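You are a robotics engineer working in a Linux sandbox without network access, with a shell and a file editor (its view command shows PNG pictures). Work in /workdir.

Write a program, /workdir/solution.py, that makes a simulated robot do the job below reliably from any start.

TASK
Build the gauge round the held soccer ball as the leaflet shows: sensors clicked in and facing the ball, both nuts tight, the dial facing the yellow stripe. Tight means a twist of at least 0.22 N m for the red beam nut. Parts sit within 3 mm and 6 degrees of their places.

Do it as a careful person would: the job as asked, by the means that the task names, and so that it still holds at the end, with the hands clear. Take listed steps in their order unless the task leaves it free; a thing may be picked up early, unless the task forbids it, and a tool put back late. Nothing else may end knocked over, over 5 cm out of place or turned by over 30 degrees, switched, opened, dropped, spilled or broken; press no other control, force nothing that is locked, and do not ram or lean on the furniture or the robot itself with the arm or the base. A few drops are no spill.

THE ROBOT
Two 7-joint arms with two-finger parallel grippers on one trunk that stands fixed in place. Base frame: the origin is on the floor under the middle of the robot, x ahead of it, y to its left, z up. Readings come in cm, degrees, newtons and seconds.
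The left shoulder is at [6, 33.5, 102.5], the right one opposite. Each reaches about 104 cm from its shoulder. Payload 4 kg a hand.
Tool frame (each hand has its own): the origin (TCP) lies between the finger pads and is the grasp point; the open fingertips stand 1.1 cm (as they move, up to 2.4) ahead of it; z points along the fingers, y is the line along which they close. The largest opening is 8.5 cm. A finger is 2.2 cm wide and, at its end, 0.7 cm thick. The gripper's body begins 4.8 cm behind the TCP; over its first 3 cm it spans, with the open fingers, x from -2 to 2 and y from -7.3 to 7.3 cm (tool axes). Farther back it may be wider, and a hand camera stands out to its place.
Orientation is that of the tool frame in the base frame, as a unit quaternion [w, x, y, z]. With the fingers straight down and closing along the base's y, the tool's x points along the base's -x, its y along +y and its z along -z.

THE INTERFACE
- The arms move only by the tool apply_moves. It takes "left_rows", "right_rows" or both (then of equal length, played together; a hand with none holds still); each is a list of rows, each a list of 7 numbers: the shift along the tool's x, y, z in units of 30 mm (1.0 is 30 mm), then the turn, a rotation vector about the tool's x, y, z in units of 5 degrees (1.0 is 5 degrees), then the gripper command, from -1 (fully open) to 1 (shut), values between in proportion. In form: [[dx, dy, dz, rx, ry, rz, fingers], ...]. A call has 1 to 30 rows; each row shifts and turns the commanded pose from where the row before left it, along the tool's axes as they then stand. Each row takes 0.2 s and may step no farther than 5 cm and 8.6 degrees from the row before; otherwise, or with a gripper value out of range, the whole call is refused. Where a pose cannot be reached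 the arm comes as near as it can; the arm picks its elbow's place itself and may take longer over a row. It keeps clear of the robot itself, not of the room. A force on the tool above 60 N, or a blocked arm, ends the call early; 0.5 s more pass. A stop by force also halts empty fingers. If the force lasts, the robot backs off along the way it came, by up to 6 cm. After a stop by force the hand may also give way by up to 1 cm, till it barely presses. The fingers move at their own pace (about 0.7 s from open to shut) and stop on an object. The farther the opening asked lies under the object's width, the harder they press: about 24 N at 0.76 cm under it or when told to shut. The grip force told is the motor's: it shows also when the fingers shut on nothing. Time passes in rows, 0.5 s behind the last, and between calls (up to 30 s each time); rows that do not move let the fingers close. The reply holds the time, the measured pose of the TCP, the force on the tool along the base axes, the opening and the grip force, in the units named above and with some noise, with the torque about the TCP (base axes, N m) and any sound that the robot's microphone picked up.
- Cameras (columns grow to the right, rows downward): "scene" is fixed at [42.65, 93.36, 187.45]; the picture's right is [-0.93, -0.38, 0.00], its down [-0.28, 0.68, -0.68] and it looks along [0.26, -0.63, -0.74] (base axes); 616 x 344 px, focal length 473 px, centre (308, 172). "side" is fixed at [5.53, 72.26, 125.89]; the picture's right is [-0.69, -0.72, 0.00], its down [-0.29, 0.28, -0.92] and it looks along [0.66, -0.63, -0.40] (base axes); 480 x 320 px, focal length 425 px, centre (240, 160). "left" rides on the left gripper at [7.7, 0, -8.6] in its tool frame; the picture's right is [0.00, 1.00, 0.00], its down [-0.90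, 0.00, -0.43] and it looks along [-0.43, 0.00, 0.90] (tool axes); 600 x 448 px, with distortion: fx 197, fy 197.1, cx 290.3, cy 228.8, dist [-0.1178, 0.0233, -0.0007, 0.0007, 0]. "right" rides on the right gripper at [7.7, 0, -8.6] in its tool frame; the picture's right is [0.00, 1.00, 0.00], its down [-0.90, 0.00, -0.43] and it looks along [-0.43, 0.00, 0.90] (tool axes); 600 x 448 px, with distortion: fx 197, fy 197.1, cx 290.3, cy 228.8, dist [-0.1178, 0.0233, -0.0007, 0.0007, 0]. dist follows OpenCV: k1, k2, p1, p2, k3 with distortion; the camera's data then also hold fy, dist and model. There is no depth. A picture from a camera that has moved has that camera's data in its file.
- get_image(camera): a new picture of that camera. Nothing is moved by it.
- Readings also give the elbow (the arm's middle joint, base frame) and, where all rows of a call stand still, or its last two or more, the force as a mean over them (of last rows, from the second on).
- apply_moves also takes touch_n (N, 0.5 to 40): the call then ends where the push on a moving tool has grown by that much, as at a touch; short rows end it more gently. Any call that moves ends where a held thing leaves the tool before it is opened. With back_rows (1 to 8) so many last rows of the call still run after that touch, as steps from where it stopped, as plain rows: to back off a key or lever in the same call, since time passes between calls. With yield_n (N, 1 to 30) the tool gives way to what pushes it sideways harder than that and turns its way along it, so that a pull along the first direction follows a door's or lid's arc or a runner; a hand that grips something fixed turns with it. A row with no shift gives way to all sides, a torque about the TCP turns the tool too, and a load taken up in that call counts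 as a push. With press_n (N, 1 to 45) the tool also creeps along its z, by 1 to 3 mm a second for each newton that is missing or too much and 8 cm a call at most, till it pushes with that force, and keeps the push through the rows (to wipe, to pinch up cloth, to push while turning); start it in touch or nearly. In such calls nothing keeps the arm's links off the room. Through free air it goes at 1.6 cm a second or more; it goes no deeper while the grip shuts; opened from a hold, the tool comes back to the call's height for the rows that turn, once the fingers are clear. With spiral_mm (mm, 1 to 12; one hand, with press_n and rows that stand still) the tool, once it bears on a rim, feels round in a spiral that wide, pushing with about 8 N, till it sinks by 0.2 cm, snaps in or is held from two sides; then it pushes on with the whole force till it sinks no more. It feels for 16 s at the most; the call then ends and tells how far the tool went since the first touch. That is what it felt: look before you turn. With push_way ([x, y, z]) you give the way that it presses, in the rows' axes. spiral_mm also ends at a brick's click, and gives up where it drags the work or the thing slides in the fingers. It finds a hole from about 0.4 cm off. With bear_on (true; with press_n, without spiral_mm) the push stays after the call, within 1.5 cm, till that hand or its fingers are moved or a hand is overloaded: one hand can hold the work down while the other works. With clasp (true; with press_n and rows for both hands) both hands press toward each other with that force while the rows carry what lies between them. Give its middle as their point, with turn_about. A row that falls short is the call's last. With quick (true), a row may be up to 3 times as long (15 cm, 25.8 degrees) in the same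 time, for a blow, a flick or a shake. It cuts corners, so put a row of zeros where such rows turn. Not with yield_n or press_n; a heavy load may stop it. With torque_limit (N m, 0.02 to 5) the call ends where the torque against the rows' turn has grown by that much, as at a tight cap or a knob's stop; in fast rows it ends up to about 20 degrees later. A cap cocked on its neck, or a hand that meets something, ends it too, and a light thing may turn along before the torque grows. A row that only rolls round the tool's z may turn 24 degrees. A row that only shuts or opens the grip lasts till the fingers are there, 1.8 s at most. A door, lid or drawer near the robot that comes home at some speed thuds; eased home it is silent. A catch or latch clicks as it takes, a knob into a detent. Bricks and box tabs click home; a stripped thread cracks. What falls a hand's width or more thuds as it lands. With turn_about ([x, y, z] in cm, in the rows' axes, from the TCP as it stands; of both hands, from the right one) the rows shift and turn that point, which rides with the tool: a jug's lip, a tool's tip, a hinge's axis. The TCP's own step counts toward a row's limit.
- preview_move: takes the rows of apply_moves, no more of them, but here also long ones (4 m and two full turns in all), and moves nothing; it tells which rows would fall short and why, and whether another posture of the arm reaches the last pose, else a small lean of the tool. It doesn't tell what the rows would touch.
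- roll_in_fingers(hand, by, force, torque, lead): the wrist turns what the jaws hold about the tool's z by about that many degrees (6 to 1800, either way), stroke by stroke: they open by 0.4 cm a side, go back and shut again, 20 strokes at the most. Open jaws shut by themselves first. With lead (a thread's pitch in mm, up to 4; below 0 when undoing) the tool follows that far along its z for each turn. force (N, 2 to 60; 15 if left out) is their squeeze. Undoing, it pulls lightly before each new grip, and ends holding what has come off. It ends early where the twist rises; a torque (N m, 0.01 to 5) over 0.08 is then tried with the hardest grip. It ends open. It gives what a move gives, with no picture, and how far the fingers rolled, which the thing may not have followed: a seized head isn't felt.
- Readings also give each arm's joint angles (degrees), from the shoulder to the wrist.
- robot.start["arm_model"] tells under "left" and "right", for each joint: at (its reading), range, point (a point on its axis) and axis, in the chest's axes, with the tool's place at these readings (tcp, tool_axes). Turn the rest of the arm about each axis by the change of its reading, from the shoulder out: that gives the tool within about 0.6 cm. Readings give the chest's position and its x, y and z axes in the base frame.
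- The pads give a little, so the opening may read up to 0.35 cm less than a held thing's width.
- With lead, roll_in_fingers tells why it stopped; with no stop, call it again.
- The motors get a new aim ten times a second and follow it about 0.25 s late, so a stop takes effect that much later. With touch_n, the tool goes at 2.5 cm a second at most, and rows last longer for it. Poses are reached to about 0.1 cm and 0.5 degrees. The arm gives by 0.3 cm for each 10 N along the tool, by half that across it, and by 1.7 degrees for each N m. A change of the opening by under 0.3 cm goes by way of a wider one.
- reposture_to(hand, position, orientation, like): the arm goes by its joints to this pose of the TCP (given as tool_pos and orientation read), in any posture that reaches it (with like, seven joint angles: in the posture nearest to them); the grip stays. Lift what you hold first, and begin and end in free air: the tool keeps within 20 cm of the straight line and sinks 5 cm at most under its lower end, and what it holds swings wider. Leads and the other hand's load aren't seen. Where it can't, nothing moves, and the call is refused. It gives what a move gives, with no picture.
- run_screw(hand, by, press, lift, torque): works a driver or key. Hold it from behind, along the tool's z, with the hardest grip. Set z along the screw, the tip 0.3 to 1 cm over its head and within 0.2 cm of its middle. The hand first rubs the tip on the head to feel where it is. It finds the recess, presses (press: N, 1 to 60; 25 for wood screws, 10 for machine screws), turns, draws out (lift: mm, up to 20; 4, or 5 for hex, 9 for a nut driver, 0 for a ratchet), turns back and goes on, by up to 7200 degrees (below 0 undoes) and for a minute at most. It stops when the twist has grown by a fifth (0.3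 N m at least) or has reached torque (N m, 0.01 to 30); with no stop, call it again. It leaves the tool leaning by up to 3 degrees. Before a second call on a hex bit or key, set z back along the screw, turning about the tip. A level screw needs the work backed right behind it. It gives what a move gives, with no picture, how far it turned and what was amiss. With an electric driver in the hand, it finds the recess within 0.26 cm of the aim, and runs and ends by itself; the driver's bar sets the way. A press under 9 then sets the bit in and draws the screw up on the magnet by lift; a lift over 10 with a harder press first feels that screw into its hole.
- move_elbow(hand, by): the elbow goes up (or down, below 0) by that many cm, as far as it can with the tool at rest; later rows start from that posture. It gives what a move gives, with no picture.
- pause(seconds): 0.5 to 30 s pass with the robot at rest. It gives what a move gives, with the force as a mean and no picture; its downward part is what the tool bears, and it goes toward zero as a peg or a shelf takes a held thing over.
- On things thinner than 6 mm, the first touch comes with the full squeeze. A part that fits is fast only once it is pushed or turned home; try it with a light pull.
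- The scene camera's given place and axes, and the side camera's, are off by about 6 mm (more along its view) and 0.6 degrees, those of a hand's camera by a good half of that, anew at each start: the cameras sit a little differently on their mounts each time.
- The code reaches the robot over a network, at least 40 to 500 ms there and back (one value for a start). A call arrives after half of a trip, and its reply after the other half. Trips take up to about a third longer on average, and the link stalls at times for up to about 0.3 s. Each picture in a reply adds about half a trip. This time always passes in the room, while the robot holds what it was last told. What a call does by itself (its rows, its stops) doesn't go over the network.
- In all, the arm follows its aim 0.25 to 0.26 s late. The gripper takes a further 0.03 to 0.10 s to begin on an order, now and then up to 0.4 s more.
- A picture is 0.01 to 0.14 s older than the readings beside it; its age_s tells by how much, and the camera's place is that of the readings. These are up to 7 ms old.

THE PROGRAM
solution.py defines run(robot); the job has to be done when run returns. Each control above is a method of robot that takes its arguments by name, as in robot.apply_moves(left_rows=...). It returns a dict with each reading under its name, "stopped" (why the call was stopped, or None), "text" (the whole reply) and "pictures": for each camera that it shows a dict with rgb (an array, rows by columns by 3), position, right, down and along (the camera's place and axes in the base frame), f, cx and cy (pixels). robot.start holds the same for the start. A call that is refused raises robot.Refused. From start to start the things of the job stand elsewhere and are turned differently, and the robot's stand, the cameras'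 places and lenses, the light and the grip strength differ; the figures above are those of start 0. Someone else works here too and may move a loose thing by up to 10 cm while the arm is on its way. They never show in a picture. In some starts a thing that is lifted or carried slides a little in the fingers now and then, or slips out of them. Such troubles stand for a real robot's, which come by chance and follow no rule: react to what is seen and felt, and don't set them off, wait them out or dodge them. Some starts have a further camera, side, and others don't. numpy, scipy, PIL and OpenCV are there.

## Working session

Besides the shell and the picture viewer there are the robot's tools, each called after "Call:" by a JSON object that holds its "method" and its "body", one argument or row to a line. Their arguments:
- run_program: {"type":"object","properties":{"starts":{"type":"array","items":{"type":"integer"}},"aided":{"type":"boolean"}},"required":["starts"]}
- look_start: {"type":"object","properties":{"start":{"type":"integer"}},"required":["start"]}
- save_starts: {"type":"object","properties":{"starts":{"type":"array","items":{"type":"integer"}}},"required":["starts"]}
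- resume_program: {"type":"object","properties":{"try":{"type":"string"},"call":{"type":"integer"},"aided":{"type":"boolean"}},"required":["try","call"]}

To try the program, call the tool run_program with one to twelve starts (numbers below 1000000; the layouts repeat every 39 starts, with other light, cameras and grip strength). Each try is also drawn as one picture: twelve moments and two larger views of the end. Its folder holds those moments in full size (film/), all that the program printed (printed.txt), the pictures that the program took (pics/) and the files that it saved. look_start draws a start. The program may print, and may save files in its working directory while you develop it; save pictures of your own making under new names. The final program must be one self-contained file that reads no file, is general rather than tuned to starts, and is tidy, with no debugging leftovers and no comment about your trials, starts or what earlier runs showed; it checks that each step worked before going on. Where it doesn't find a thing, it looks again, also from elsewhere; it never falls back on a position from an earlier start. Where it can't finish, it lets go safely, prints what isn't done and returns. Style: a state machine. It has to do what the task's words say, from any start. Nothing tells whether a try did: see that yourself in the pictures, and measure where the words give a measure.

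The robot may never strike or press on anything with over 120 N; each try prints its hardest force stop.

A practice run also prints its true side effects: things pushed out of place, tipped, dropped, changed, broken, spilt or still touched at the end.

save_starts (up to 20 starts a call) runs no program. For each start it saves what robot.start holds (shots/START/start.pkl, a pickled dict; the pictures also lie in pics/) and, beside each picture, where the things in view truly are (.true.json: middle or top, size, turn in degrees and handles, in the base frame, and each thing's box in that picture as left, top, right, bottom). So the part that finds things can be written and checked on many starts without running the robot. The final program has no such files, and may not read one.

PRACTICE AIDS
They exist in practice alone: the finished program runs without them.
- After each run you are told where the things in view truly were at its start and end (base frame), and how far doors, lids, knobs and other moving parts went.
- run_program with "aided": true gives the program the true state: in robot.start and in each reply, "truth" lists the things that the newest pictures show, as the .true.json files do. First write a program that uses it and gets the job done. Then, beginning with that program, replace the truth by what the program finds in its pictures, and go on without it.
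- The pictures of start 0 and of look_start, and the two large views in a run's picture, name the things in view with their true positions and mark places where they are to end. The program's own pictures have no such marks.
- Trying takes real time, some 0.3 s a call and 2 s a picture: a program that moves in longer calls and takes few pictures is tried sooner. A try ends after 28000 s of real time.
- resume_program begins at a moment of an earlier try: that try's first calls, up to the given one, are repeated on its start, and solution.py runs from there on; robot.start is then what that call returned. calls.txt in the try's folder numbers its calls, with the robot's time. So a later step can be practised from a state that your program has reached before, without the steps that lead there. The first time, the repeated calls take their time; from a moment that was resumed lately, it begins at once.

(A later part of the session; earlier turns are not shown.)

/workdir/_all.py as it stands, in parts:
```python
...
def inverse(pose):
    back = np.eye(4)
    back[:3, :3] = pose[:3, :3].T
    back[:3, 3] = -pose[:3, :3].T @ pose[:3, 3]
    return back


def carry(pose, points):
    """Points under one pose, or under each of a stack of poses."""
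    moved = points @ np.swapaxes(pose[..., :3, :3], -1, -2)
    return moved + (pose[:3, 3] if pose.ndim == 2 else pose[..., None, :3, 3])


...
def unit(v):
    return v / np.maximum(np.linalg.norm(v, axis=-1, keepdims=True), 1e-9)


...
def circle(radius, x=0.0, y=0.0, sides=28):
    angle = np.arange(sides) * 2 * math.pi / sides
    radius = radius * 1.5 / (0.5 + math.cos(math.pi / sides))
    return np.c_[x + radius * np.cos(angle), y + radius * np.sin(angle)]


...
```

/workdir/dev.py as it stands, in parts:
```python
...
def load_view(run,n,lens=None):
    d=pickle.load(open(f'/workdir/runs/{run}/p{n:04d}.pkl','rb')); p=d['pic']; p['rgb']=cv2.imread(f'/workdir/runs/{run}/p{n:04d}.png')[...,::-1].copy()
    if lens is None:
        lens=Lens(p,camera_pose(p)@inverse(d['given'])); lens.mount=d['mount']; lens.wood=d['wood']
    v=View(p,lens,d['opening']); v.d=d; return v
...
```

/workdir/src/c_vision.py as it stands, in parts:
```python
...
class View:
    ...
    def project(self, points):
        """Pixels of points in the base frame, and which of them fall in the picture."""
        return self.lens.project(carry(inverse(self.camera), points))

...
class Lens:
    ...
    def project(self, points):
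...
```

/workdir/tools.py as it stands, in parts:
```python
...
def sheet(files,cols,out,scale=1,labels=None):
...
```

```bash
cd /workdir; export OPENBLAS_NUM_THREADS=1; ls runs/020_start8 | grep -v '^[pm]0\|^st_' ; ls runs/020_start8/film; cat > e1.py <<'E'
from dev import *
ims=[];labs=[]
for n in (118,122,129,134,141,143):
    ims.append(cv2.imread(f'runs/020_start8/p{n:04d}.png')[...,::-1].copy()); labs.append(str(n))
sheet(ims,3,'o1.png',labels=labs)
E
PYTHONPATH=. python3 e1.py; cat src/d_motion.py
```

```text
calls.txt
film
film.png
log.txt
pics
printed.txt
solution.py
view104.pkl
view112.pkl
view117.pkl
view125.pkl
view130.pkl
view137.pkl
view14.pkl
view142.pkl
view150.pkl
view155.pkl
view163.pkl
view168.pkl
view175.pkl
view180.pkl
view187.pkl
view19.pkl
view26.pkl
view36.pkl
view43.pkl
view48.pkl
view55.pkl
view60.pkl
view66.pkl
view7.pkl
view70.pkl
view77.pkl
view82.pkl
view88.pkl
view92.pkl
view99.pkl
00_0s.png
01_42s.png
02_115s.png
03_167s.png
04_241s.png
05_352s.png
06_491s.png
07_687s.png
08_949s.png
09_1113s.png
10_1301s.png
11_1446s.png


# --------------------------------------------------------------------------- keeping clear

BENCH_TOP = 74.0
BENCH_FRONT, BENCH_BACK, BENCH_RIGHT, BENCH_LEFT = 51.0, 96.0, -70.0, 50.0
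BENCH = box(BENCH_FRONT, 130, BENCH_RIGHT, 150, 0, BENCH_TOP)
WALL = box(-50, 130, BENCH_RIGHT - 30, BENCH_RIGHT, 0, 250)
NEXT_TABLE = box(BENCH_FRONT, 130, BENCH_LEFT + 3, 150, BENCH_TOP, BENCH_TOP + 6)      # with the things on it
LEAFLET = shift(105.5, 25, 86) @ turn(y=30), np.array([1.5, 22, 16]), False
TRUNK = box(-20, 16, -45, 45, 0, 92)
FURNITURE = [BENCH, WALL, NEXT_TABLE, LEAFLET, TRUNK]
ROOMY = 3.0     # gaps are told up to this size


class Room:
    """Everything that a moving arm has to keep clear of: boxes, cylinders and balls."""

    def __init__(self, boxes, balls):
        self.solids = [Solids([solid]) for solid in boxes]
        self.bounds = np.array([(pose[:3, 3], np.abs(pose[:3, :3]) @ half) for pose, half, _ in boxes])
        self.balls = np.reshape(balls, (-1, 4))

    def gaps(self, middles, radii):
        """For each set of balls, given as (sets, balls, 3), the smallest gap to anything."""
        points = middles.reshape(-1, 3)
        sizes = np.broadcast_to(radii, middles.shape[:2]).ravel()
        gaps = np.full(len(points), ROOMY)
        if not len(points):
            return gaps
        columns, span = np.ascontiguousarray(points.T), sizes + ROOMY
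        low, high = (columns - span).min(1), (columns + span).max(1)

        def near(middle, half):
            if (middle + half < low).any() or (middle - half > high).any():
                return ()
            close = np.flatnonzero(np.abs(columns[1] - middle[1]) < half[1] + span)
            for axis in (2, 0):
                close = close[np.abs(columns[axis, close] - middle[axis]) < half[axis] + span[close]]
            return close

        for solid, (middle, half) in zip(self.solids, self.bounds):
            close = near(middle, half)
            if len(close):
                gaps[close] = np.minimum(gaps[close], solid.distances(points[close])[0] - sizes[close])
        for ball in self.balls:
            close = near(ball[:3], np.full(3, ball[3]))
            if len(close):
                distances = np.linalg.norm(points[close] - ball[:3], axis=1)
                gaps[close] = np.minimum(gaps[close], distances - ball[3] - sizes[close])
        return gaps.reshape(middles.shape[:2]).min(1)

    def tool_gaps(self, tools, balls):
        return self.gaps(carry(tools, balls[:, :3]), balls[:, 3])


# --------------------------------------------------------------------------- an arm's joints

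LINK_RADIUS = 7.0
LEAST_PLAY = np.array([3, 3, 3, 10, 3, 3, 3])      # what a path leaves each joint before its stop
EASES = np.array([np.ones(7), [2, 1.5, 0.8, 0.9, 0.9, 0.65, 1]])     # two guesses at which joints the robot likes to move
SWIVELS = np.radians([0, -15, 15, -30, 30, -45, 45, -62, 62, -80, 80])


def cross_matrix(axis):
    return np.cross(np.eye(3), axis)


def zyz_angles(rotations, sign):
    return np.stack([np.arctan2(sign * rotations[..., 1, 2], sign * rotations[..., 0, 2]),
                     sign * np.arccos(np.clip(rotations[..., 2, 2], -1, 1)),
                     np.arctan2(sign * rotations[..., 2, 1], -sign * rotations[..., 2, 0])], -1)


class Chain:
    """One arm's kinematics. Postures are rows of seven joint angles."""

    def __init__(self, start, hand):
        model = start["arm_model"][hand]
        chest, tool = shift(*start["chest position"]), shift(*model["tcp"])
        chest[:3, :3], tool[:3, :3] = np.transpose(start["chest axes"]), np.transpose(model["tool_axes"])
        self.given, self.limits = np.array(model["at"]), np.array(model["range"])
        self.points = carry(chest, np.array(model["point"]))
        self.axes = unit(np.array(model["axis"]) @ chest[:3, :3].T)
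        self.crosses = [cross_matrix(axis) for axis in self.axes]
        self.tool = chest @ tool
        tool, points, axes = (value[0] for value in self.forward(np.zeros((1, 7))))
        self.shoulder = np.r_[points[0, :2], points[1, 2]]
        self.upper, self.fore, self.hand = np.diff([points[1, 2], points[3, 2], points[5, 2], tool[2, 3]])
        self.signs, self.upright_tool = np.sign(axes[:, 1] + axes[:, 2]), np.round(tool[:3, :3])

    def forward(self, postures):
        """The tool's pose, and a point on each joint's axis and its direction."""
        angles = np.radians(postures - self.given)[..., None, None]
        pose = np.tile(np.eye(4), (len(postures), 1, 1))
        step, points, axes = pose.copy(), [], []
        for i, (point, axis, cross) in enumerate(zip(self.points, self.axes, self.crosses)):
            points.append(pose[:, :3, :3] @ point + pose[:, :3, 3])
            axes.append(pose[:, :3, :3] @ axis)
            step[:, :3, :3] = np.eye(3) + np.sin(angles[:, i]) * cross + (1 - np.cos(angles[:, i])) * (cross @ cross)
            step[:, :3, 3] = point - step[:, :3, :3] @ point
            pose = pose @ step
        return pose @ self.tool, np.stack(points, 1), np.stack(axes, 1)

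    def links(self, points):
        """Middles of balls along the upper arm and the forearm."""
        shoulder, elbow, wrist = points[:, 1:2], points[:, 3:4], points[:, 5:6]
        return np.concatenate([shoulder + (elbow - shoulder) * np.linspace(0.5, 1, 4)[:, None],
                               elbow + (wrist - elbow) * np.linspace(0.2, 1, 5)[:, None]], 1)

    def play(self, postures):
        """How far each joint is from its nearer stop."""
        return np.minimum(postures - self.limits[:, 0], self.limits[:, 1] - postures)

    def strain(self, postures, least_play=LEAST_PLAY):
        """How awkward postures are: near a joint's stop, or with the elbow or the wrist straight."""
        play = self.play(postures)
        strain = (ramp(play, 25, 0) ** 2).sum(-1) + ramp(postures[..., 3], 40, 10) ** 2
        strain += 0.3 * ramp(np.abs(postures[..., 5]), 25, 0)
        return np.where((play > least_play).all(-1), strain, np.inf)

    def rough_postures(self, tools):
        """For each tool pose, postures with the elbow swung to several sides, and their strain."""
        line = tools[:, :3, 3] - self.hand * tools[:, :3, 2] - self.shoulder
        length = np.linalg.norm(line, axis=1)[:, None, None]
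        way = unit(line)[:, None]
        bend = np.arccos(np.clip((length ** 2 - self.upper ** 2 - self.fore ** 2) / (2 * self.upper * self.fore), -1, 1))
        lift = np.arctan2(self.fore * np.sin(bend), self.upper + self.fore * np.cos(bend))
        up = unit(UP - way[..., 2:] * way)
        out = np.cos(SWIVELS)[:, None] * up + np.sin(SWIVELS)[:, None] * np.cross(up, way)
        hinge = np.cross(out, way)

        def link_axes(angle):
            along = np.cos(angle) * way + np.sin(angle) * out
            return np.stack([np.cross(hinge, along), hinge, along], -1)

        upper = link_axes(lift)
        wrist = np.swapaxes(link_axes(lift - bend), -1, -2) @ (tools[:, None, :3, :3] @ self.upright_tool.T)
        arm = np.concatenate([zyz_angles(upper, 1), np.broadcast_to(bend, hinge[..., :1].shape)], -1)
        postures = np.concatenate([np.concatenate([arm, zyz_angles(wrist, sign)], -1) for sign in (1, -1)], 1)
        postures = np.degrees(postures * self.signs)
        elbows = self.shoulder + self.upper * upper[..., 2]
        swung = 0.5 * SWIVELS ** 2 + 2 * ramp(elbows[..., 1], BENCH_RIGHT + 20, BENCH_RIGHT + 8)
        return postures, self.strain(postures) + np.tile(swung, 2)

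    def follow(self, postures, tool, rounds=3, ease=EASES[0]):
        """The postures after the least change that brings the tool to a pose, and whether it does."""
        for count in range(rounds + 1):
            now, points, axes = self.forward(postures)
            twist = np.cross(now[:, :3, :3], tool[..., :3, :3], axis=-2).sum(-1) / 2
            miss = np.c_[tool[..., :3, 3] - now[:, :3, 3], 30 * twist]
            if count == rounds:
                return postures, np.abs(miss).max(1) < 0.15
            slopes = np.concatenate([np.cross(axes, now[:, None, :3, 3] - points), 30 * axes], 2) * ease[..., None]
            pull = np.linalg.solve(np.swapaxes(slopes, 1, 2) @ slopes + 0.5 * np.eye(6), miss[..., None])
            postures = postures + np.clip(ease * np.degrees(slopes @ pull)[..., 0], -20, 20)

    def trace(self, postures, tools, room=None):
        """Follows a row of tool poses: the postures at each, and the worst strain on the way.

        Where the second guess at the joints' shares leads to quite another posture, that one counts as well.
        """
        count, postures = len(postures), np.tile(postures, (2, 1))
        trail, worst, ease = [], np.zeros(2 * count), np.repeat(EASES, count, 0)
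        least_play = np.minimum(self.play(postures) - 1, LEAST_PLAY)
        for tool in tools:
            postures, reached = self.follow(postures, tool, 3 if trail else 5, ease)
            strains = np.where(reached, self.strain(postures, least_play), np.inf)
            doubt = np.abs(postures[count:] - postures[:count]).max(1)
            strains[count:] = np.where(doubt > 45, strains[count:], 0) + 0.5 * ramp(doubt, 25, 70)
            worst = np.maximum(worst, strains)
            trail.append(postures)
            if not np.isfinite(worst[:count]).any():
                break
        trail = np.array(trail)
        if room is not None and np.isfinite(worst).any():
            worst += self.crowding(trail, room)
        return trail[:, :count], worst.reshape(2, -1).max(0)

    def crowding(self, trail, room):
        """How near the links come to things along trails of postures; they may always leave a tight place."""
        links = self.links(self.forward(trail.reshape(-1, 7))[1])
        gaps = room.gaps(links, LINK_RADIUS).reshape(len(trail), -1)
        to_wall = links[:, 3, 1].reshape(len(trail), -1) - BENCH_RIGHT      # the elbow may swing farther than thought
        clear = (gaps > np.minimum(gaps[0] - 0.5, 0)) & (to_wall > np.minimum(to_wall[0] - 1, 10))
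        return np.where(clear, 0.5 * ramp(gaps, ROOMY, 0) + 2 * ramp(to_wall, 20, 10), np.inf).max(0)


def along(tools, spacing=3.0):
    """The poses of a path with corners at the given poses, filled in at even steps."""
    filled = [tools[0]]
    for a, b in zip(tools, tools[1:]):
        distance, angle = apart(a, b)
        count = max(1, math.ceil(max(distance, angle / 4) / spacing))
        filled += [between(a, b, (i + 1) / count) for i in range(count)]
    return np.array(filled)


def drop_risk(places):
    """How bad it would be to lose a load at these places: high up, off the bench or out of reach."""
    x, height = places[..., 0], np.maximum(places[..., 2] - BENCH_TOP - 5, 0)
    spread = 4 + 0.35 * height
    return height / 6 + 8 * ramp(x - spread, BENCH_FRONT, BENCH_FRONT - 8) + 8 * ramp(x + spread, BENCH_BACK, BENCH_BACK + 8)


def fewer(balls, slack=0.9):
    """The largest balls, without those that stand out little from them."""
    kept = balls[:0]
    for ball in balls[np.argsort(-balls[:, 3])]:
        if (np.linalg.norm(kept[:, :3] - ball[:3], axis=1) + ball[3] > kept[:, 3] + slack + 0.8).all():
            kept = np.r_[kept, [ball]]
    return kept


class Way:
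    """Paths of a tool between two poses, straight from corner to corner.

    A corner is a place and how far the turn has got, counted as 1 cm for each TURN_RATE degrees.
    """

    TURN_RATE = 3.0

    def __init__(self, chain, room, balls, start, goal, loaded=False, long_turn=False):
        self.chain, self.room, self.balls, self.loaded = chain, room, balls, loaded
        self.poses = np.array([start, goal])
        spin = rotation_vector(inverse(start) @ goal)
        self.axis, angle = unit(spin), np.linalg.norm(spin) - 360 * long_turn
        self.ends = np.array([[*start[:3, 3], 0], [*goal[:3, 3], angle / self.TURN_RATE]])

    def sample(self, corners, count):
        """For each set of corners: points at even steps, their tool poses and the path's length."""
        ends = np.broadcast_to(self.ends, (len(corners), 2, 4))
        corners = np.concatenate([ends[:, :1], corners, ends[:, 1:]], 1)
        legs = np.diff(corners, axis=1)
        lengths = np.linalg.norm(legs, axis=2) + 1e-6
        marks = lengths.sum(1)[:, None] * np.linspace(0, 1, count)
        done = np.clip((marks[:, :, None] - (lengths.cumsum(1) - lengths)[:, None]) / lengths[:, None], 0, 1)
        points = corners[:, :1] + done @ legs
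        turns = Rotation.from_rotvec(np.outer(points[..., 3], self.axis * self.TURN_RATE), degrees=True)
        tools = np.tile(np.eye(4), (len(turns), 1, 1))
        tools[:, :3, :3], tools[:, :3, 3] = self.poses[0, :3, :3] @ turns.as_matrix(), points.reshape(-1, 4)[:, :3]
        return points, tools, lengths.sum(1)

    def shortfall(self, points, tools, balls, wanted):
        """The gaps on the way, and how far they fall under what is wanted; less is, near the ends."""
        gaps = self.room.tool_gaps(tools, balls).reshape(points.shape[:2])
        away = np.linalg.norm(points[:, :, None] - self.ends, axis=3)
        least = (np.minimum(gaps[0, [0, -1]], wanted) - 0.15 + away * wanted / 14).min(2)
        return gaps, np.maximum(np.minimum(least, wanted) - gaps, 0)

    def costs(self, corners, balls):
        points, tools, lengths = self.sample(corners, 30)
        short = self.shortfall(points, tools, balls, ROOMY)[1]
        reach = np.linalg.norm(tools[:, :3, 3] - self.chain.hand * tools[:, :3, 2] - self.chain.shoulder, axis=1)
        longest = max(self.chain.upper + self.chain.fore - 4, reach[0], reach[29])
        short += (np.maximum(reach - longest, 0) + np.maximum(38 - reach, 0)).reshape(short.shape) / 2
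        risk = drop_risk(points) if self.loaded else 0
        return lengths * (1 + risk + 12 * short).mean(1) + 40 * short.max(1) ** 2 * (1 + 2 * self.loaded)

    def best_corners(self, rounds=12, count=90):
        """Corners improved by trial, from coarse to fine; the best come first."""
        balls = fewer(self.balls)
        corners = np.linspace(*self.ends, 5)[None, 1:4]
        if not self.loaded and self.costs(corners, balls)[0] < 1.05 * np.linalg.norm(self.ends[1] - self.ends[0]) + 1:
            return corners
        shares = np.sort(DICE.random((3 * count, 3, 4)) ** DICE.choice([0.3, 1, 3], (3 * count, 1, 4)), 1)
        chances = self.ends[0] + shares * (self.ends[1] - self.ends[0])
        chances += (DICE.normal([-7, 0, 5, 0], [9, 5, 9, 0], (3 * count, 1, 4)) * DICE.random((3 * count, 3, 1)) ** 0.3)
        corners = np.concatenate([corners, chances])
        for size in np.geomspace(9, 1.5, rounds):
            best = corners[np.argsort(self.costs(corners, balls))[:10]]
            steps = DICE.normal(0, size, (count, 3, 4)) * (DICE.random((count, 3, 4)) < 0.3)
            corners = np.concatenate([best, best[DICE.integers(10, size=count)] + steps])
        return best

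    def rows(self):
        """The tool's poses row by row, slower where things are near; None if no way is clear."""
        for corners in self.best_corners()[:4, None]:
            length = self.sample(corners, 2)[2][0]
            points, tools, _ = self.sample(corners, 3 + int(length / 0.5))
            gaps, short = self.shortfall(points, tools, self.balls, 1.0)
            if not short.any():
                steps = np.abs(np.diff(points[0], axis=0))
                steps = np.maximum(np.linalg.norm(steps[:, :3], axis=1), steps[:, 3] * self.TURN_RATE / 1.6)
                clock = np.cumsum(steps / np.clip(0.8 + gaps[0, 1:], 1, 2.6 if self.loaded else 3.8))
                return tools[1:][np.diff(np.floor(clock), append=np.inf) > 0]
        return None


def ways(chain, room, balls, start, goal, postures, onward=(), loaded=False):
    """Clear paths that an arm can follow from some of its postures, and then through onward.

    Gives each path's rows and the strain for each posture. The turn may go either way round.
    """
    for long_turn in (False, True)[:1 + (apart(start, goal)[1] > 70)]:
        way = Way(chain, room, balls, start, goal, loaded, long_turn)
        straight = way.sample(way.ends[None, :1], 3 + int(np.linalg.norm(way.ends[1] - way.ends[0]) / 3))[1]
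        if np.isfinite(chain.trace(postures, [*straight, *onward])[1]).any() or not long_turn:
            rows = way.rows()
            if rows is not None:
                yield rows, chain.trace(postures, [*rows, *onward], room)[1]Traceback (most recent call last):
  File "/workdir/e1.py", line 1, in <module>
    from dev import *
  File "/workdir/dev.py", line 4, in <module>
    exec(compile(_src,'/workdir/_all.py','exec'),globals())
    ~~~~^^^^^^^^^^^^^^^^^^^^^^^^^^^^^^^^^^^^^^^^^^^^^^^^^^^
  File "/workdir/_all.py", line 10, in <module>
    import cv2
ModuleNotFoundError: No module named 'cv2'
```

View /workdir/o1.png

```text
The path /workdir/o1.png does not exist. Please provide a valid path.
```

```bash
cd /workdir; export OPENBLAS_NUM_THREADS=1; echo $PYTHONPATH; which python3; python3 e1.py; cat ed.py; sed -n 108,145p runs/020_start8/calls.txt | cut -c1-200
```

```text
/bin/python3
def sub(f,old,new,count=1):
    f='/workdir/'+f; s=open(f).read(); assert old in s,(f,old); open(f,'w').write(s.replace(old,new,count))
def cut(f,a,b,new):
    f='/workdir/'+f; s=open(f).read(); i=s.index(a); j=len(s) if b is None else s.index(b,i); open(f,'w').write(s[:i]+new+s[j:])
108 242.0 s apply_moves
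109 242.2 s get_image
110 243.2 s apply_moves
111 244.1 s apply_moves
112 244.9 s apply_moves
113 251.6 s apply_moves
114 256.4 s apply_moves
115 260.7 s apply_moves
116 261.9 s apply_moves
117 263.4 s apply_moves
118 263.5 s get_image
119 271.6 s apply_moves
120 273.0 s preview_move
121 277.9 s apply_moves
122 278.0 s get_image
123 282.6 s apply_moves
124 282.8 s get_image
125 283.9 s apply_moves
126 285.7 s apply_moves
127 292.4 s apply_moves
128 298.2 s apply_moves
129 298.4 s get_image
130 299.4 s apply_moves
131 303.1 s apply_moves
132 304.3 s apply_moves
133 305.9 s apply_moves
134 306.1 s get_image
135 308.9 s apply_moves
136 310.4 s preview_move
137 311.7 s apply_moves
138 321.3 s reposture_to
139 321.5 s preview_move
140 324.2 s apply_moves
141 324.3 s get_image
142 329.0 s apply_moves
143 329.2 s get_image
144 331.1 s apply_moves
145 336.0 s apply_moves
```

View /workdir/o1.png

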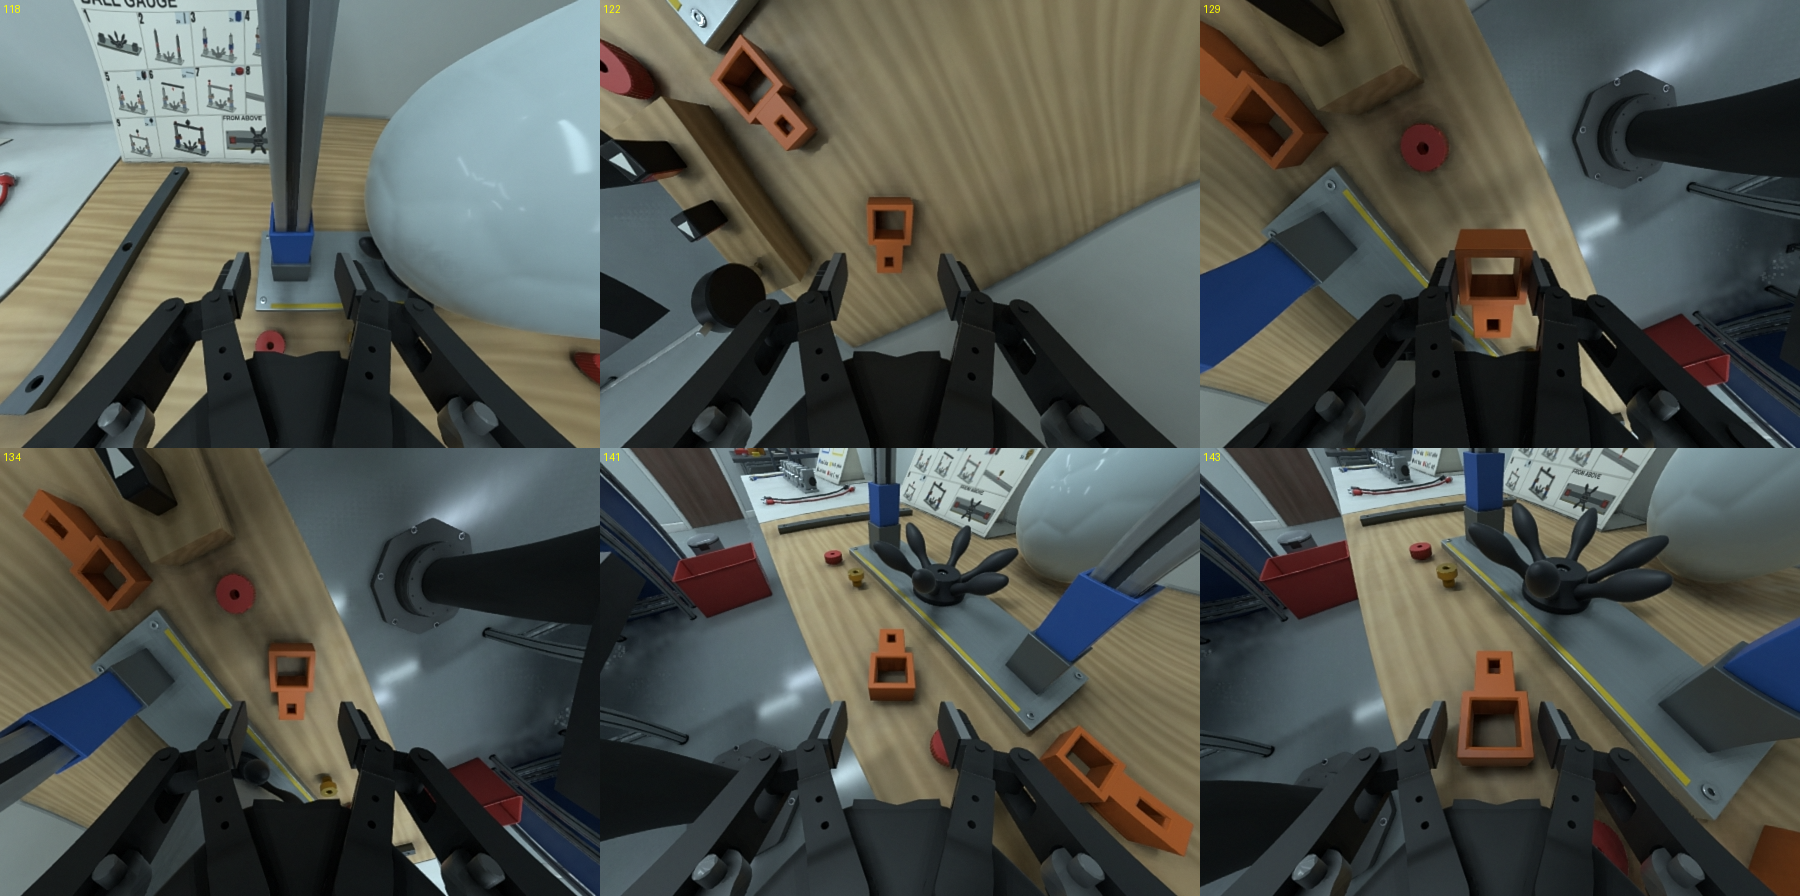

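```bash
cd /workdir; export OPENBLAS_NUM_THREADS=1; cat > e1.py <<'E'
from dev import *
ims=[];labs=[]
pts=np.random.default_rng(0).normal(size=(6000,3)); pts=unit(pts)*11+[71.8,-9.8,90.1]
for n in (122,124,129,134):
    v=load_view('020_start8',n); im=cv2.imread(f'runs/020_start8/p{n:04d}.png')[...,::-1].copy()
    px=v.project(pts) if hasattr(v,'project') else None
    if isinstance(px,tuple): px=px[0]
    cam=carry(inverse(v.pose),pts) if hasattr(v,'pose') else None
    for p,c in zip(px,cam):
        if c[2]>0 and 0<=p[0]<600 and 0<=p[1]<448: cv2.circle(im,(int(p[0]),int(p[1])),1,(0,255,0),-1)
    ims.append(im); labs.append(str(n))
sheet(ims,2,'o1.png',labels=labs)
E
sed -n 1,110p src/c_vision.py; python3 e1.py
```

```text
# --------------------------------------------------------------------------- pictures

GRID = 3    # masks are worked out for every third pixel


def camera_pose(picture):
    pose = np.eye(4)
    axes = np.array([picture["right"], picture["down"], picture["along"]], float).T
    pose[:3, :3] = Rotation.from_matrix(axes).as_matrix()
    pose[:3, 3] = picture["position"]
    return pose


def read_pixels(image, pixels):
    """The image's values at pixel places of any array shape (rows, columns, 2)."""
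    pixels = pixels.astype(np.float32)
    return cv2.remap(image, pixels[..., 0], pixels[..., 1], cv2.INTER_LINEAR, borderMode=cv2.BORDER_REPLICATE)


class View:
    """A hand camera's picture, with the tool's pose and opening when it was taken."""

    def __init__(self, picture, lens, opening):
        self.lens, self.opening = lens, opening
        self.tool = camera_pose(picture) @ inverse(lens.given)
        self.smooth = cv2.GaussianBlur(np.asarray(picture["rgb"], np.float32), (0, 0), 0.6)
        self.gripper = Solids(gripper_boxes(opening))
        self.maps = {}

    @property
    def camera(self):
        return self.tool @ self.lens.mount

    def project(self, points):
        """Pixels of points in the base frame, and which of them fall in the picture."""
        return self.lens.project(carry(inverse(self.camera), points))

    def in_plain_sight(self, points, blockers=None, ball=None):
        """Which points are in the picture and behind neither gripper, blockers nor ball."""
        eye = self.camera[:3, 3]
        seen = self.project(points)[1]
        seen &= ~self.gripper.hide(carry(inverse(self.tool), points), self.lens.mount[:3, 3], 0.12)
        if blockers is not None:
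            seen &= ~blockers.hide(points, eye, 0.0)
        if ball is not None:
            way = eye - points
            share = np.clip(((ball - points) * way).sum(1) / (way * way).sum(1), 0, 1)
            seen &= np.linalg.norm(points + way * share[:, None] - ball, axis=1) > BALL_RADIUS + 0.2
        return seen

    def on_level(self, pixels, height):
        """Where the rays through pixels come down to a height."""
        rays = self.lens.rays(pixels) @ self.camera[:3, :3].T
        eye = self.camera[:3, 3]
        return eye + rays * ((height - eye[2]) / np.minimum(rays[:, 2], -1e-3))[:, None]

    def open_pixels(self, boxes=(), ball=None):
        """1 where a pixel shows neither the gripper nor one of the boxes nor the ball."""
        hidden = self.lens.gripper_mask(round(self.opening, 1)).copy()
        rays, eye = self.lens.grid @ self.camera[:3, :3].T, self.camera[:3, 3]
        for solid in boxes:
            way = solid[0][:3, 3] - eye
            near = rays @ way > math.sqrt(max(way @ way - solid[1] @ solid[1], 0))
            hidden[near] |= Solids([solid]).hide(eye + 200 * rays[near], eye, 0.0)
        if ball is not None:
            hidden |= rays @ (ball - eye) > math.sqrt(max((ball - eye) @ (ball - eye) - BALL_RADIUS ** 2, 0))
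        hidden = hidden.reshape(-1, len(range(1, self.lens.size[0], GRID))).astype(np.uint8)
        hidden = cv2.dilate(cv2.resize(hidden, None, fx=GRID, fy=GRID, interpolation=cv2.INTER_NEAREST), np.ones((3, 3)))
        shown = np.zeros(self.smooth.shape[:2], np.float32)
        height, width = np.minimum(shown.shape, hidden.shape) - 3
        shown[3:height, 3:width] = 1 - hidden[3:height, 3:width]
        return shown

    def tints(self):
        """Per pixel: log brightness, redness and yellowness."""
        logs = np.log(cv2.GaussianBlur(self.smooth, (0, 0), 0.67) + 6)
        return np.dstack([logs.mean(2), logs[..., 0] - logs[..., 1], logs[..., 1] - logs[..., 2]])

    def likeness(self, colour):
        """Per pixel, from 0 to 1, how well it matches a colour, judged against the bench's wood."""
        if colour not in self.maps:
            light, red, yellow = np.moveaxis(self.tints() - self.lens.wood, 2, 0)
            self.maps[colour] = COLOURS[colour](light, red, yellow).astype(np.float32)
        return self.maps[colour]


COLOURS = {
    "blue": lambda light, red, yellow: ramp(-red - yellow, 0.75, 1.15),
    "orange": lambda light, red, yellow: ramp(red, 0.15, 0.33) * ramp(yellow - 0.3 * red, -0.2, -0.02),
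    "red": lambda light, red, yellow: ramp(red, 0.12, 0.3) * ramp(0.3 * red - yellow, 0.15, 0.35),
    "yellow": lambda light, red, yellow: ramp(yellow - red, 0.12, 0.32) * ramp(-red, -0.3, -0.15),
    "grey": lambda light, red, yellow: ramp(-red - yellow, 0.2, 0.45) * ramp(red + yellow, -1.2, -0.9),
    "black": lambda light, red, yellow: ramp(-light, 0.5, 1.0),
    "pale": lambda light, red, yellow: ramp(light, -0.7, -0.3) * ramp(-red - yellow, 0.05, 0.25),
    "black or white": lambda light, red, yellow: ramp(-light, 0.5, 1.0) + ramp(light, 0.25, 0.4) * ramp(-red - yellow, 0.2, 0.4),
}


class Lens:
    """A hand camera: its optics, its place on the gripper and the colour that it gives wood."""

    def __init__(self, picture, tool):
        self.given = inverse(tool) @ camera_pose(picture)
        self.mount = self.given
        self.focal = np.array([picture["f"], picture.get("fy", picture["f"])], float)
        self.centre = np.array([picture["cx"], picture["cy"]], float)
        self.distortion = np.array(picture.get("dist", np.zeros(5)), float)
        self.size = np.array(np.shape(picture["rgb"])[1::-1])Traceback (most recent call last):
  File "/workdir/e1.py", line 9, in <module>
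    for p,c in zip(px,cam):
               ~~~^^^^^^^^
TypeError: 'NoneType' object is not iterable
```

```bash
cd /workdir; export OPENBLAS_NUM_THREADS=1; cat > e1.py <<'E'
from dev import *
ims=[];labs=[]
pts=np.random.default_rng(0).normal(size=(6000,3)); pts=unit(pts)*11+[71.8,-9.8,90.1]
for n in (122,124,129,134):
    v=load_view('020_start8',n); im=cv2.imread(f'runs/020_start8/p{n:04d}.png')[...,::-1].copy()
    px,ok=v.project(pts)
    for p in px[ok]: cv2.circle(im,(int(p[0]),int(p[1])),1,(0,255,0),-1)
    ims.append(im); labs.append(str(n))
sheet(ims,2,'o1.png',labels=labs)
E
python3 e1.py
```

```text
(no output)
```

View /workdir/o1.png

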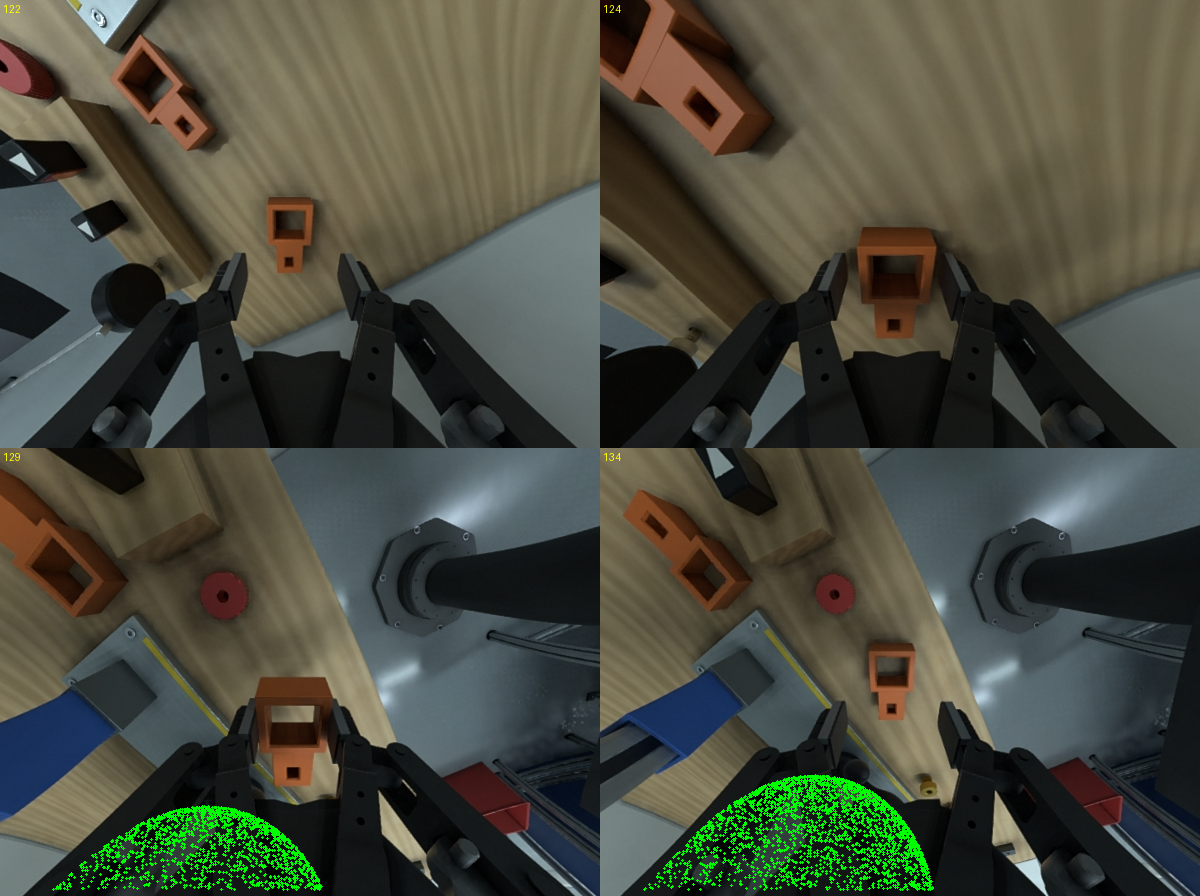

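```bash
cd /workdir; export OPENBLAS_NUM_THREADS=1; cat > e1.py <<'E'
from dev import *
ims=[];labs=[]
pts=np.random.default_rng(0).normal(size=(20000,3)); pts=unit(pts)*11+[71.8,-9.8,90.1]
for n in (129,134):
    v=load_view('020_start8',n); im=cv2.imread(f'runs/020_start8/p{n:04d}.png')[...,::-1].copy()
    im=(255*(im/255)**0.6).astype(np.uint8)
    im=cv2.resize(im,None,fx=2.4,fy=2.4,interpolation=cv2.INTER_CUBIC)
    px,ok=v.project(pts)
    cv2.polylines(im,[cv2.convexHull((px[ok]*2.4).astype(np.int32))],True,(0,255,0),1)
    ims.append(im[650:,:900].copy()); labs.append(str(n))
sheet(ims,2,'o1.png',labels=labs)
E
python3 e1.py; cat src/b_parts.py | sed -n 95,159p
```

```text
    shape.spacing = 0.25
    for y in (-POST_REACH, POST_REACH):
        shape.prism(square(2.27, 0, y), 0, SOCKET_HEIGHT)
    return shape.bulk(circle(4.5), 0, 3).bulk(circle(10), 3, 8)


def block_shape():
    return Shape().bulk(rectangle(-9.5, 9.5, -3, 3), -BLOCK_HEIGHT, 0)


def post_shape():
    shape = Shape(0.4).prism(square(1.45), 0, POST_LENGTH)
    shape.tell([(0, 0, z) for z in (0.6, 1.4, POST_LENGTH - 0.8, POST_LENGTH + 1.5, POST_LENGTH + 2.2)],
               [(0, 0, -1.6), (0, 0, -2.2)] + [(x, y, POST_LENGTH + 2) for x, y in square(1.1)])
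    shape.spacing = 0.2
    return shape.prism(circle(0.4, sides=12), POST_LENGTH, POST_LENGTH + STUD_LENGTH)


def spacer_shape():
    shape = Shape().prism(square(1.97), 0, SPACER_HEIGHT)
    return shape.outline(square(1.56), SPACER_HEIGHT).outline(square(1.56), 0, -1)


def carrier_shape():
    shape = Shape().prism(square(2.18), 0, CARRIER_HEIGHT).prism(rectangle(2.1, 5.78, -1.4, 1.4), 0, CARRIER_HEIGHT)
    shape.outline(square(1.56), CARRIER_HEIGHT).outline(square(1.56), 0, -1)
    return shape.outline(rectangle(SENSOR_REACH - 0.65, SENSOR_REACH + 0.65, -0.45, 0.45), CARRIER_HEIGHT)


def sensor_shape():
    """The window and the arrow's point are on the side of +x."""
    shape = Shape(0.15).prism(rectangle(-1.13, 1.15, -0.83, 0.83), 0, SENSOR_HEIGHT)
    shape.outline(np.array([[-0.42, -0.63], [1.15, 0], [-0.42, 0.63]]), SENSOR_HEIGHT + 0.05)
    return shape.bulk(rectangle(-0.6, 0.6, -0.4, 0.4), -PEG_LENGTH, 0)


def beam_shape():
    shape = Shape(0.4).prism(rectangle(-19.48, 19.48, -1.47, 1.47), 0, BEAM_THICKNESS)
    for x, radius in ((-POST_REACH, 0.58), (0, 0.88), (POST_REACH, 0.58)):
        shape.outline(circle(radius, x, sides=16), BEAM_THICKNESS)
    return shape.tell([(x, y, 0.8) for x in (-18.8, 18.8) for y in (-0.9, 0.9)],
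                      [(x, y, 0.8) for x in (-20.8, 20.8) for y in (-0.9, 0.9)])


def nut_shape():
    shape = Shape().prism(circle(1.67), 0, NUT_HEIGHT)
    return shape.outline(circle(0.43, sides=12), NUT_HEIGHT).outline(circle(0.43, sides=12), 0, -1)


def bush_shape():
    shape = Shape().prism(circle(1.27), 0, FLANGE_HEIGHT).prism(circle(0.75), -BUSH_SHANK, 0)
    return shape.outline(circle(0.47, sides=12), FLANGE_HEIGHT)


def dial_shape():
    """The face is on the side of -x."""
    case = shift(z=DIAL_MIDDLE) @ turn(y=-90)
    shape = Shape().prism(circle(2.75, sides=48), -0.98, 0.98, case)
    shape.kinds[np.isclose(shape.points[:, 0], -0.98)] = Shape.ROUND      # the front rim shows only from the side
    shape.outline(circle(2.53, sides=48), 1.03, frame=case)
    shape.bulk(circle(0.6), 0, 1.5).bulk(circle(0.4), -DIAL_STEM, 0)
    return shape.prism(circle(0.32, sides=12), DIAL_MIDDLE + 2.8, DIAL_MIDDLE + 3.8)


PADS, BASE, BLOCK = pad_edges(), base_shape(), block_shape()
```

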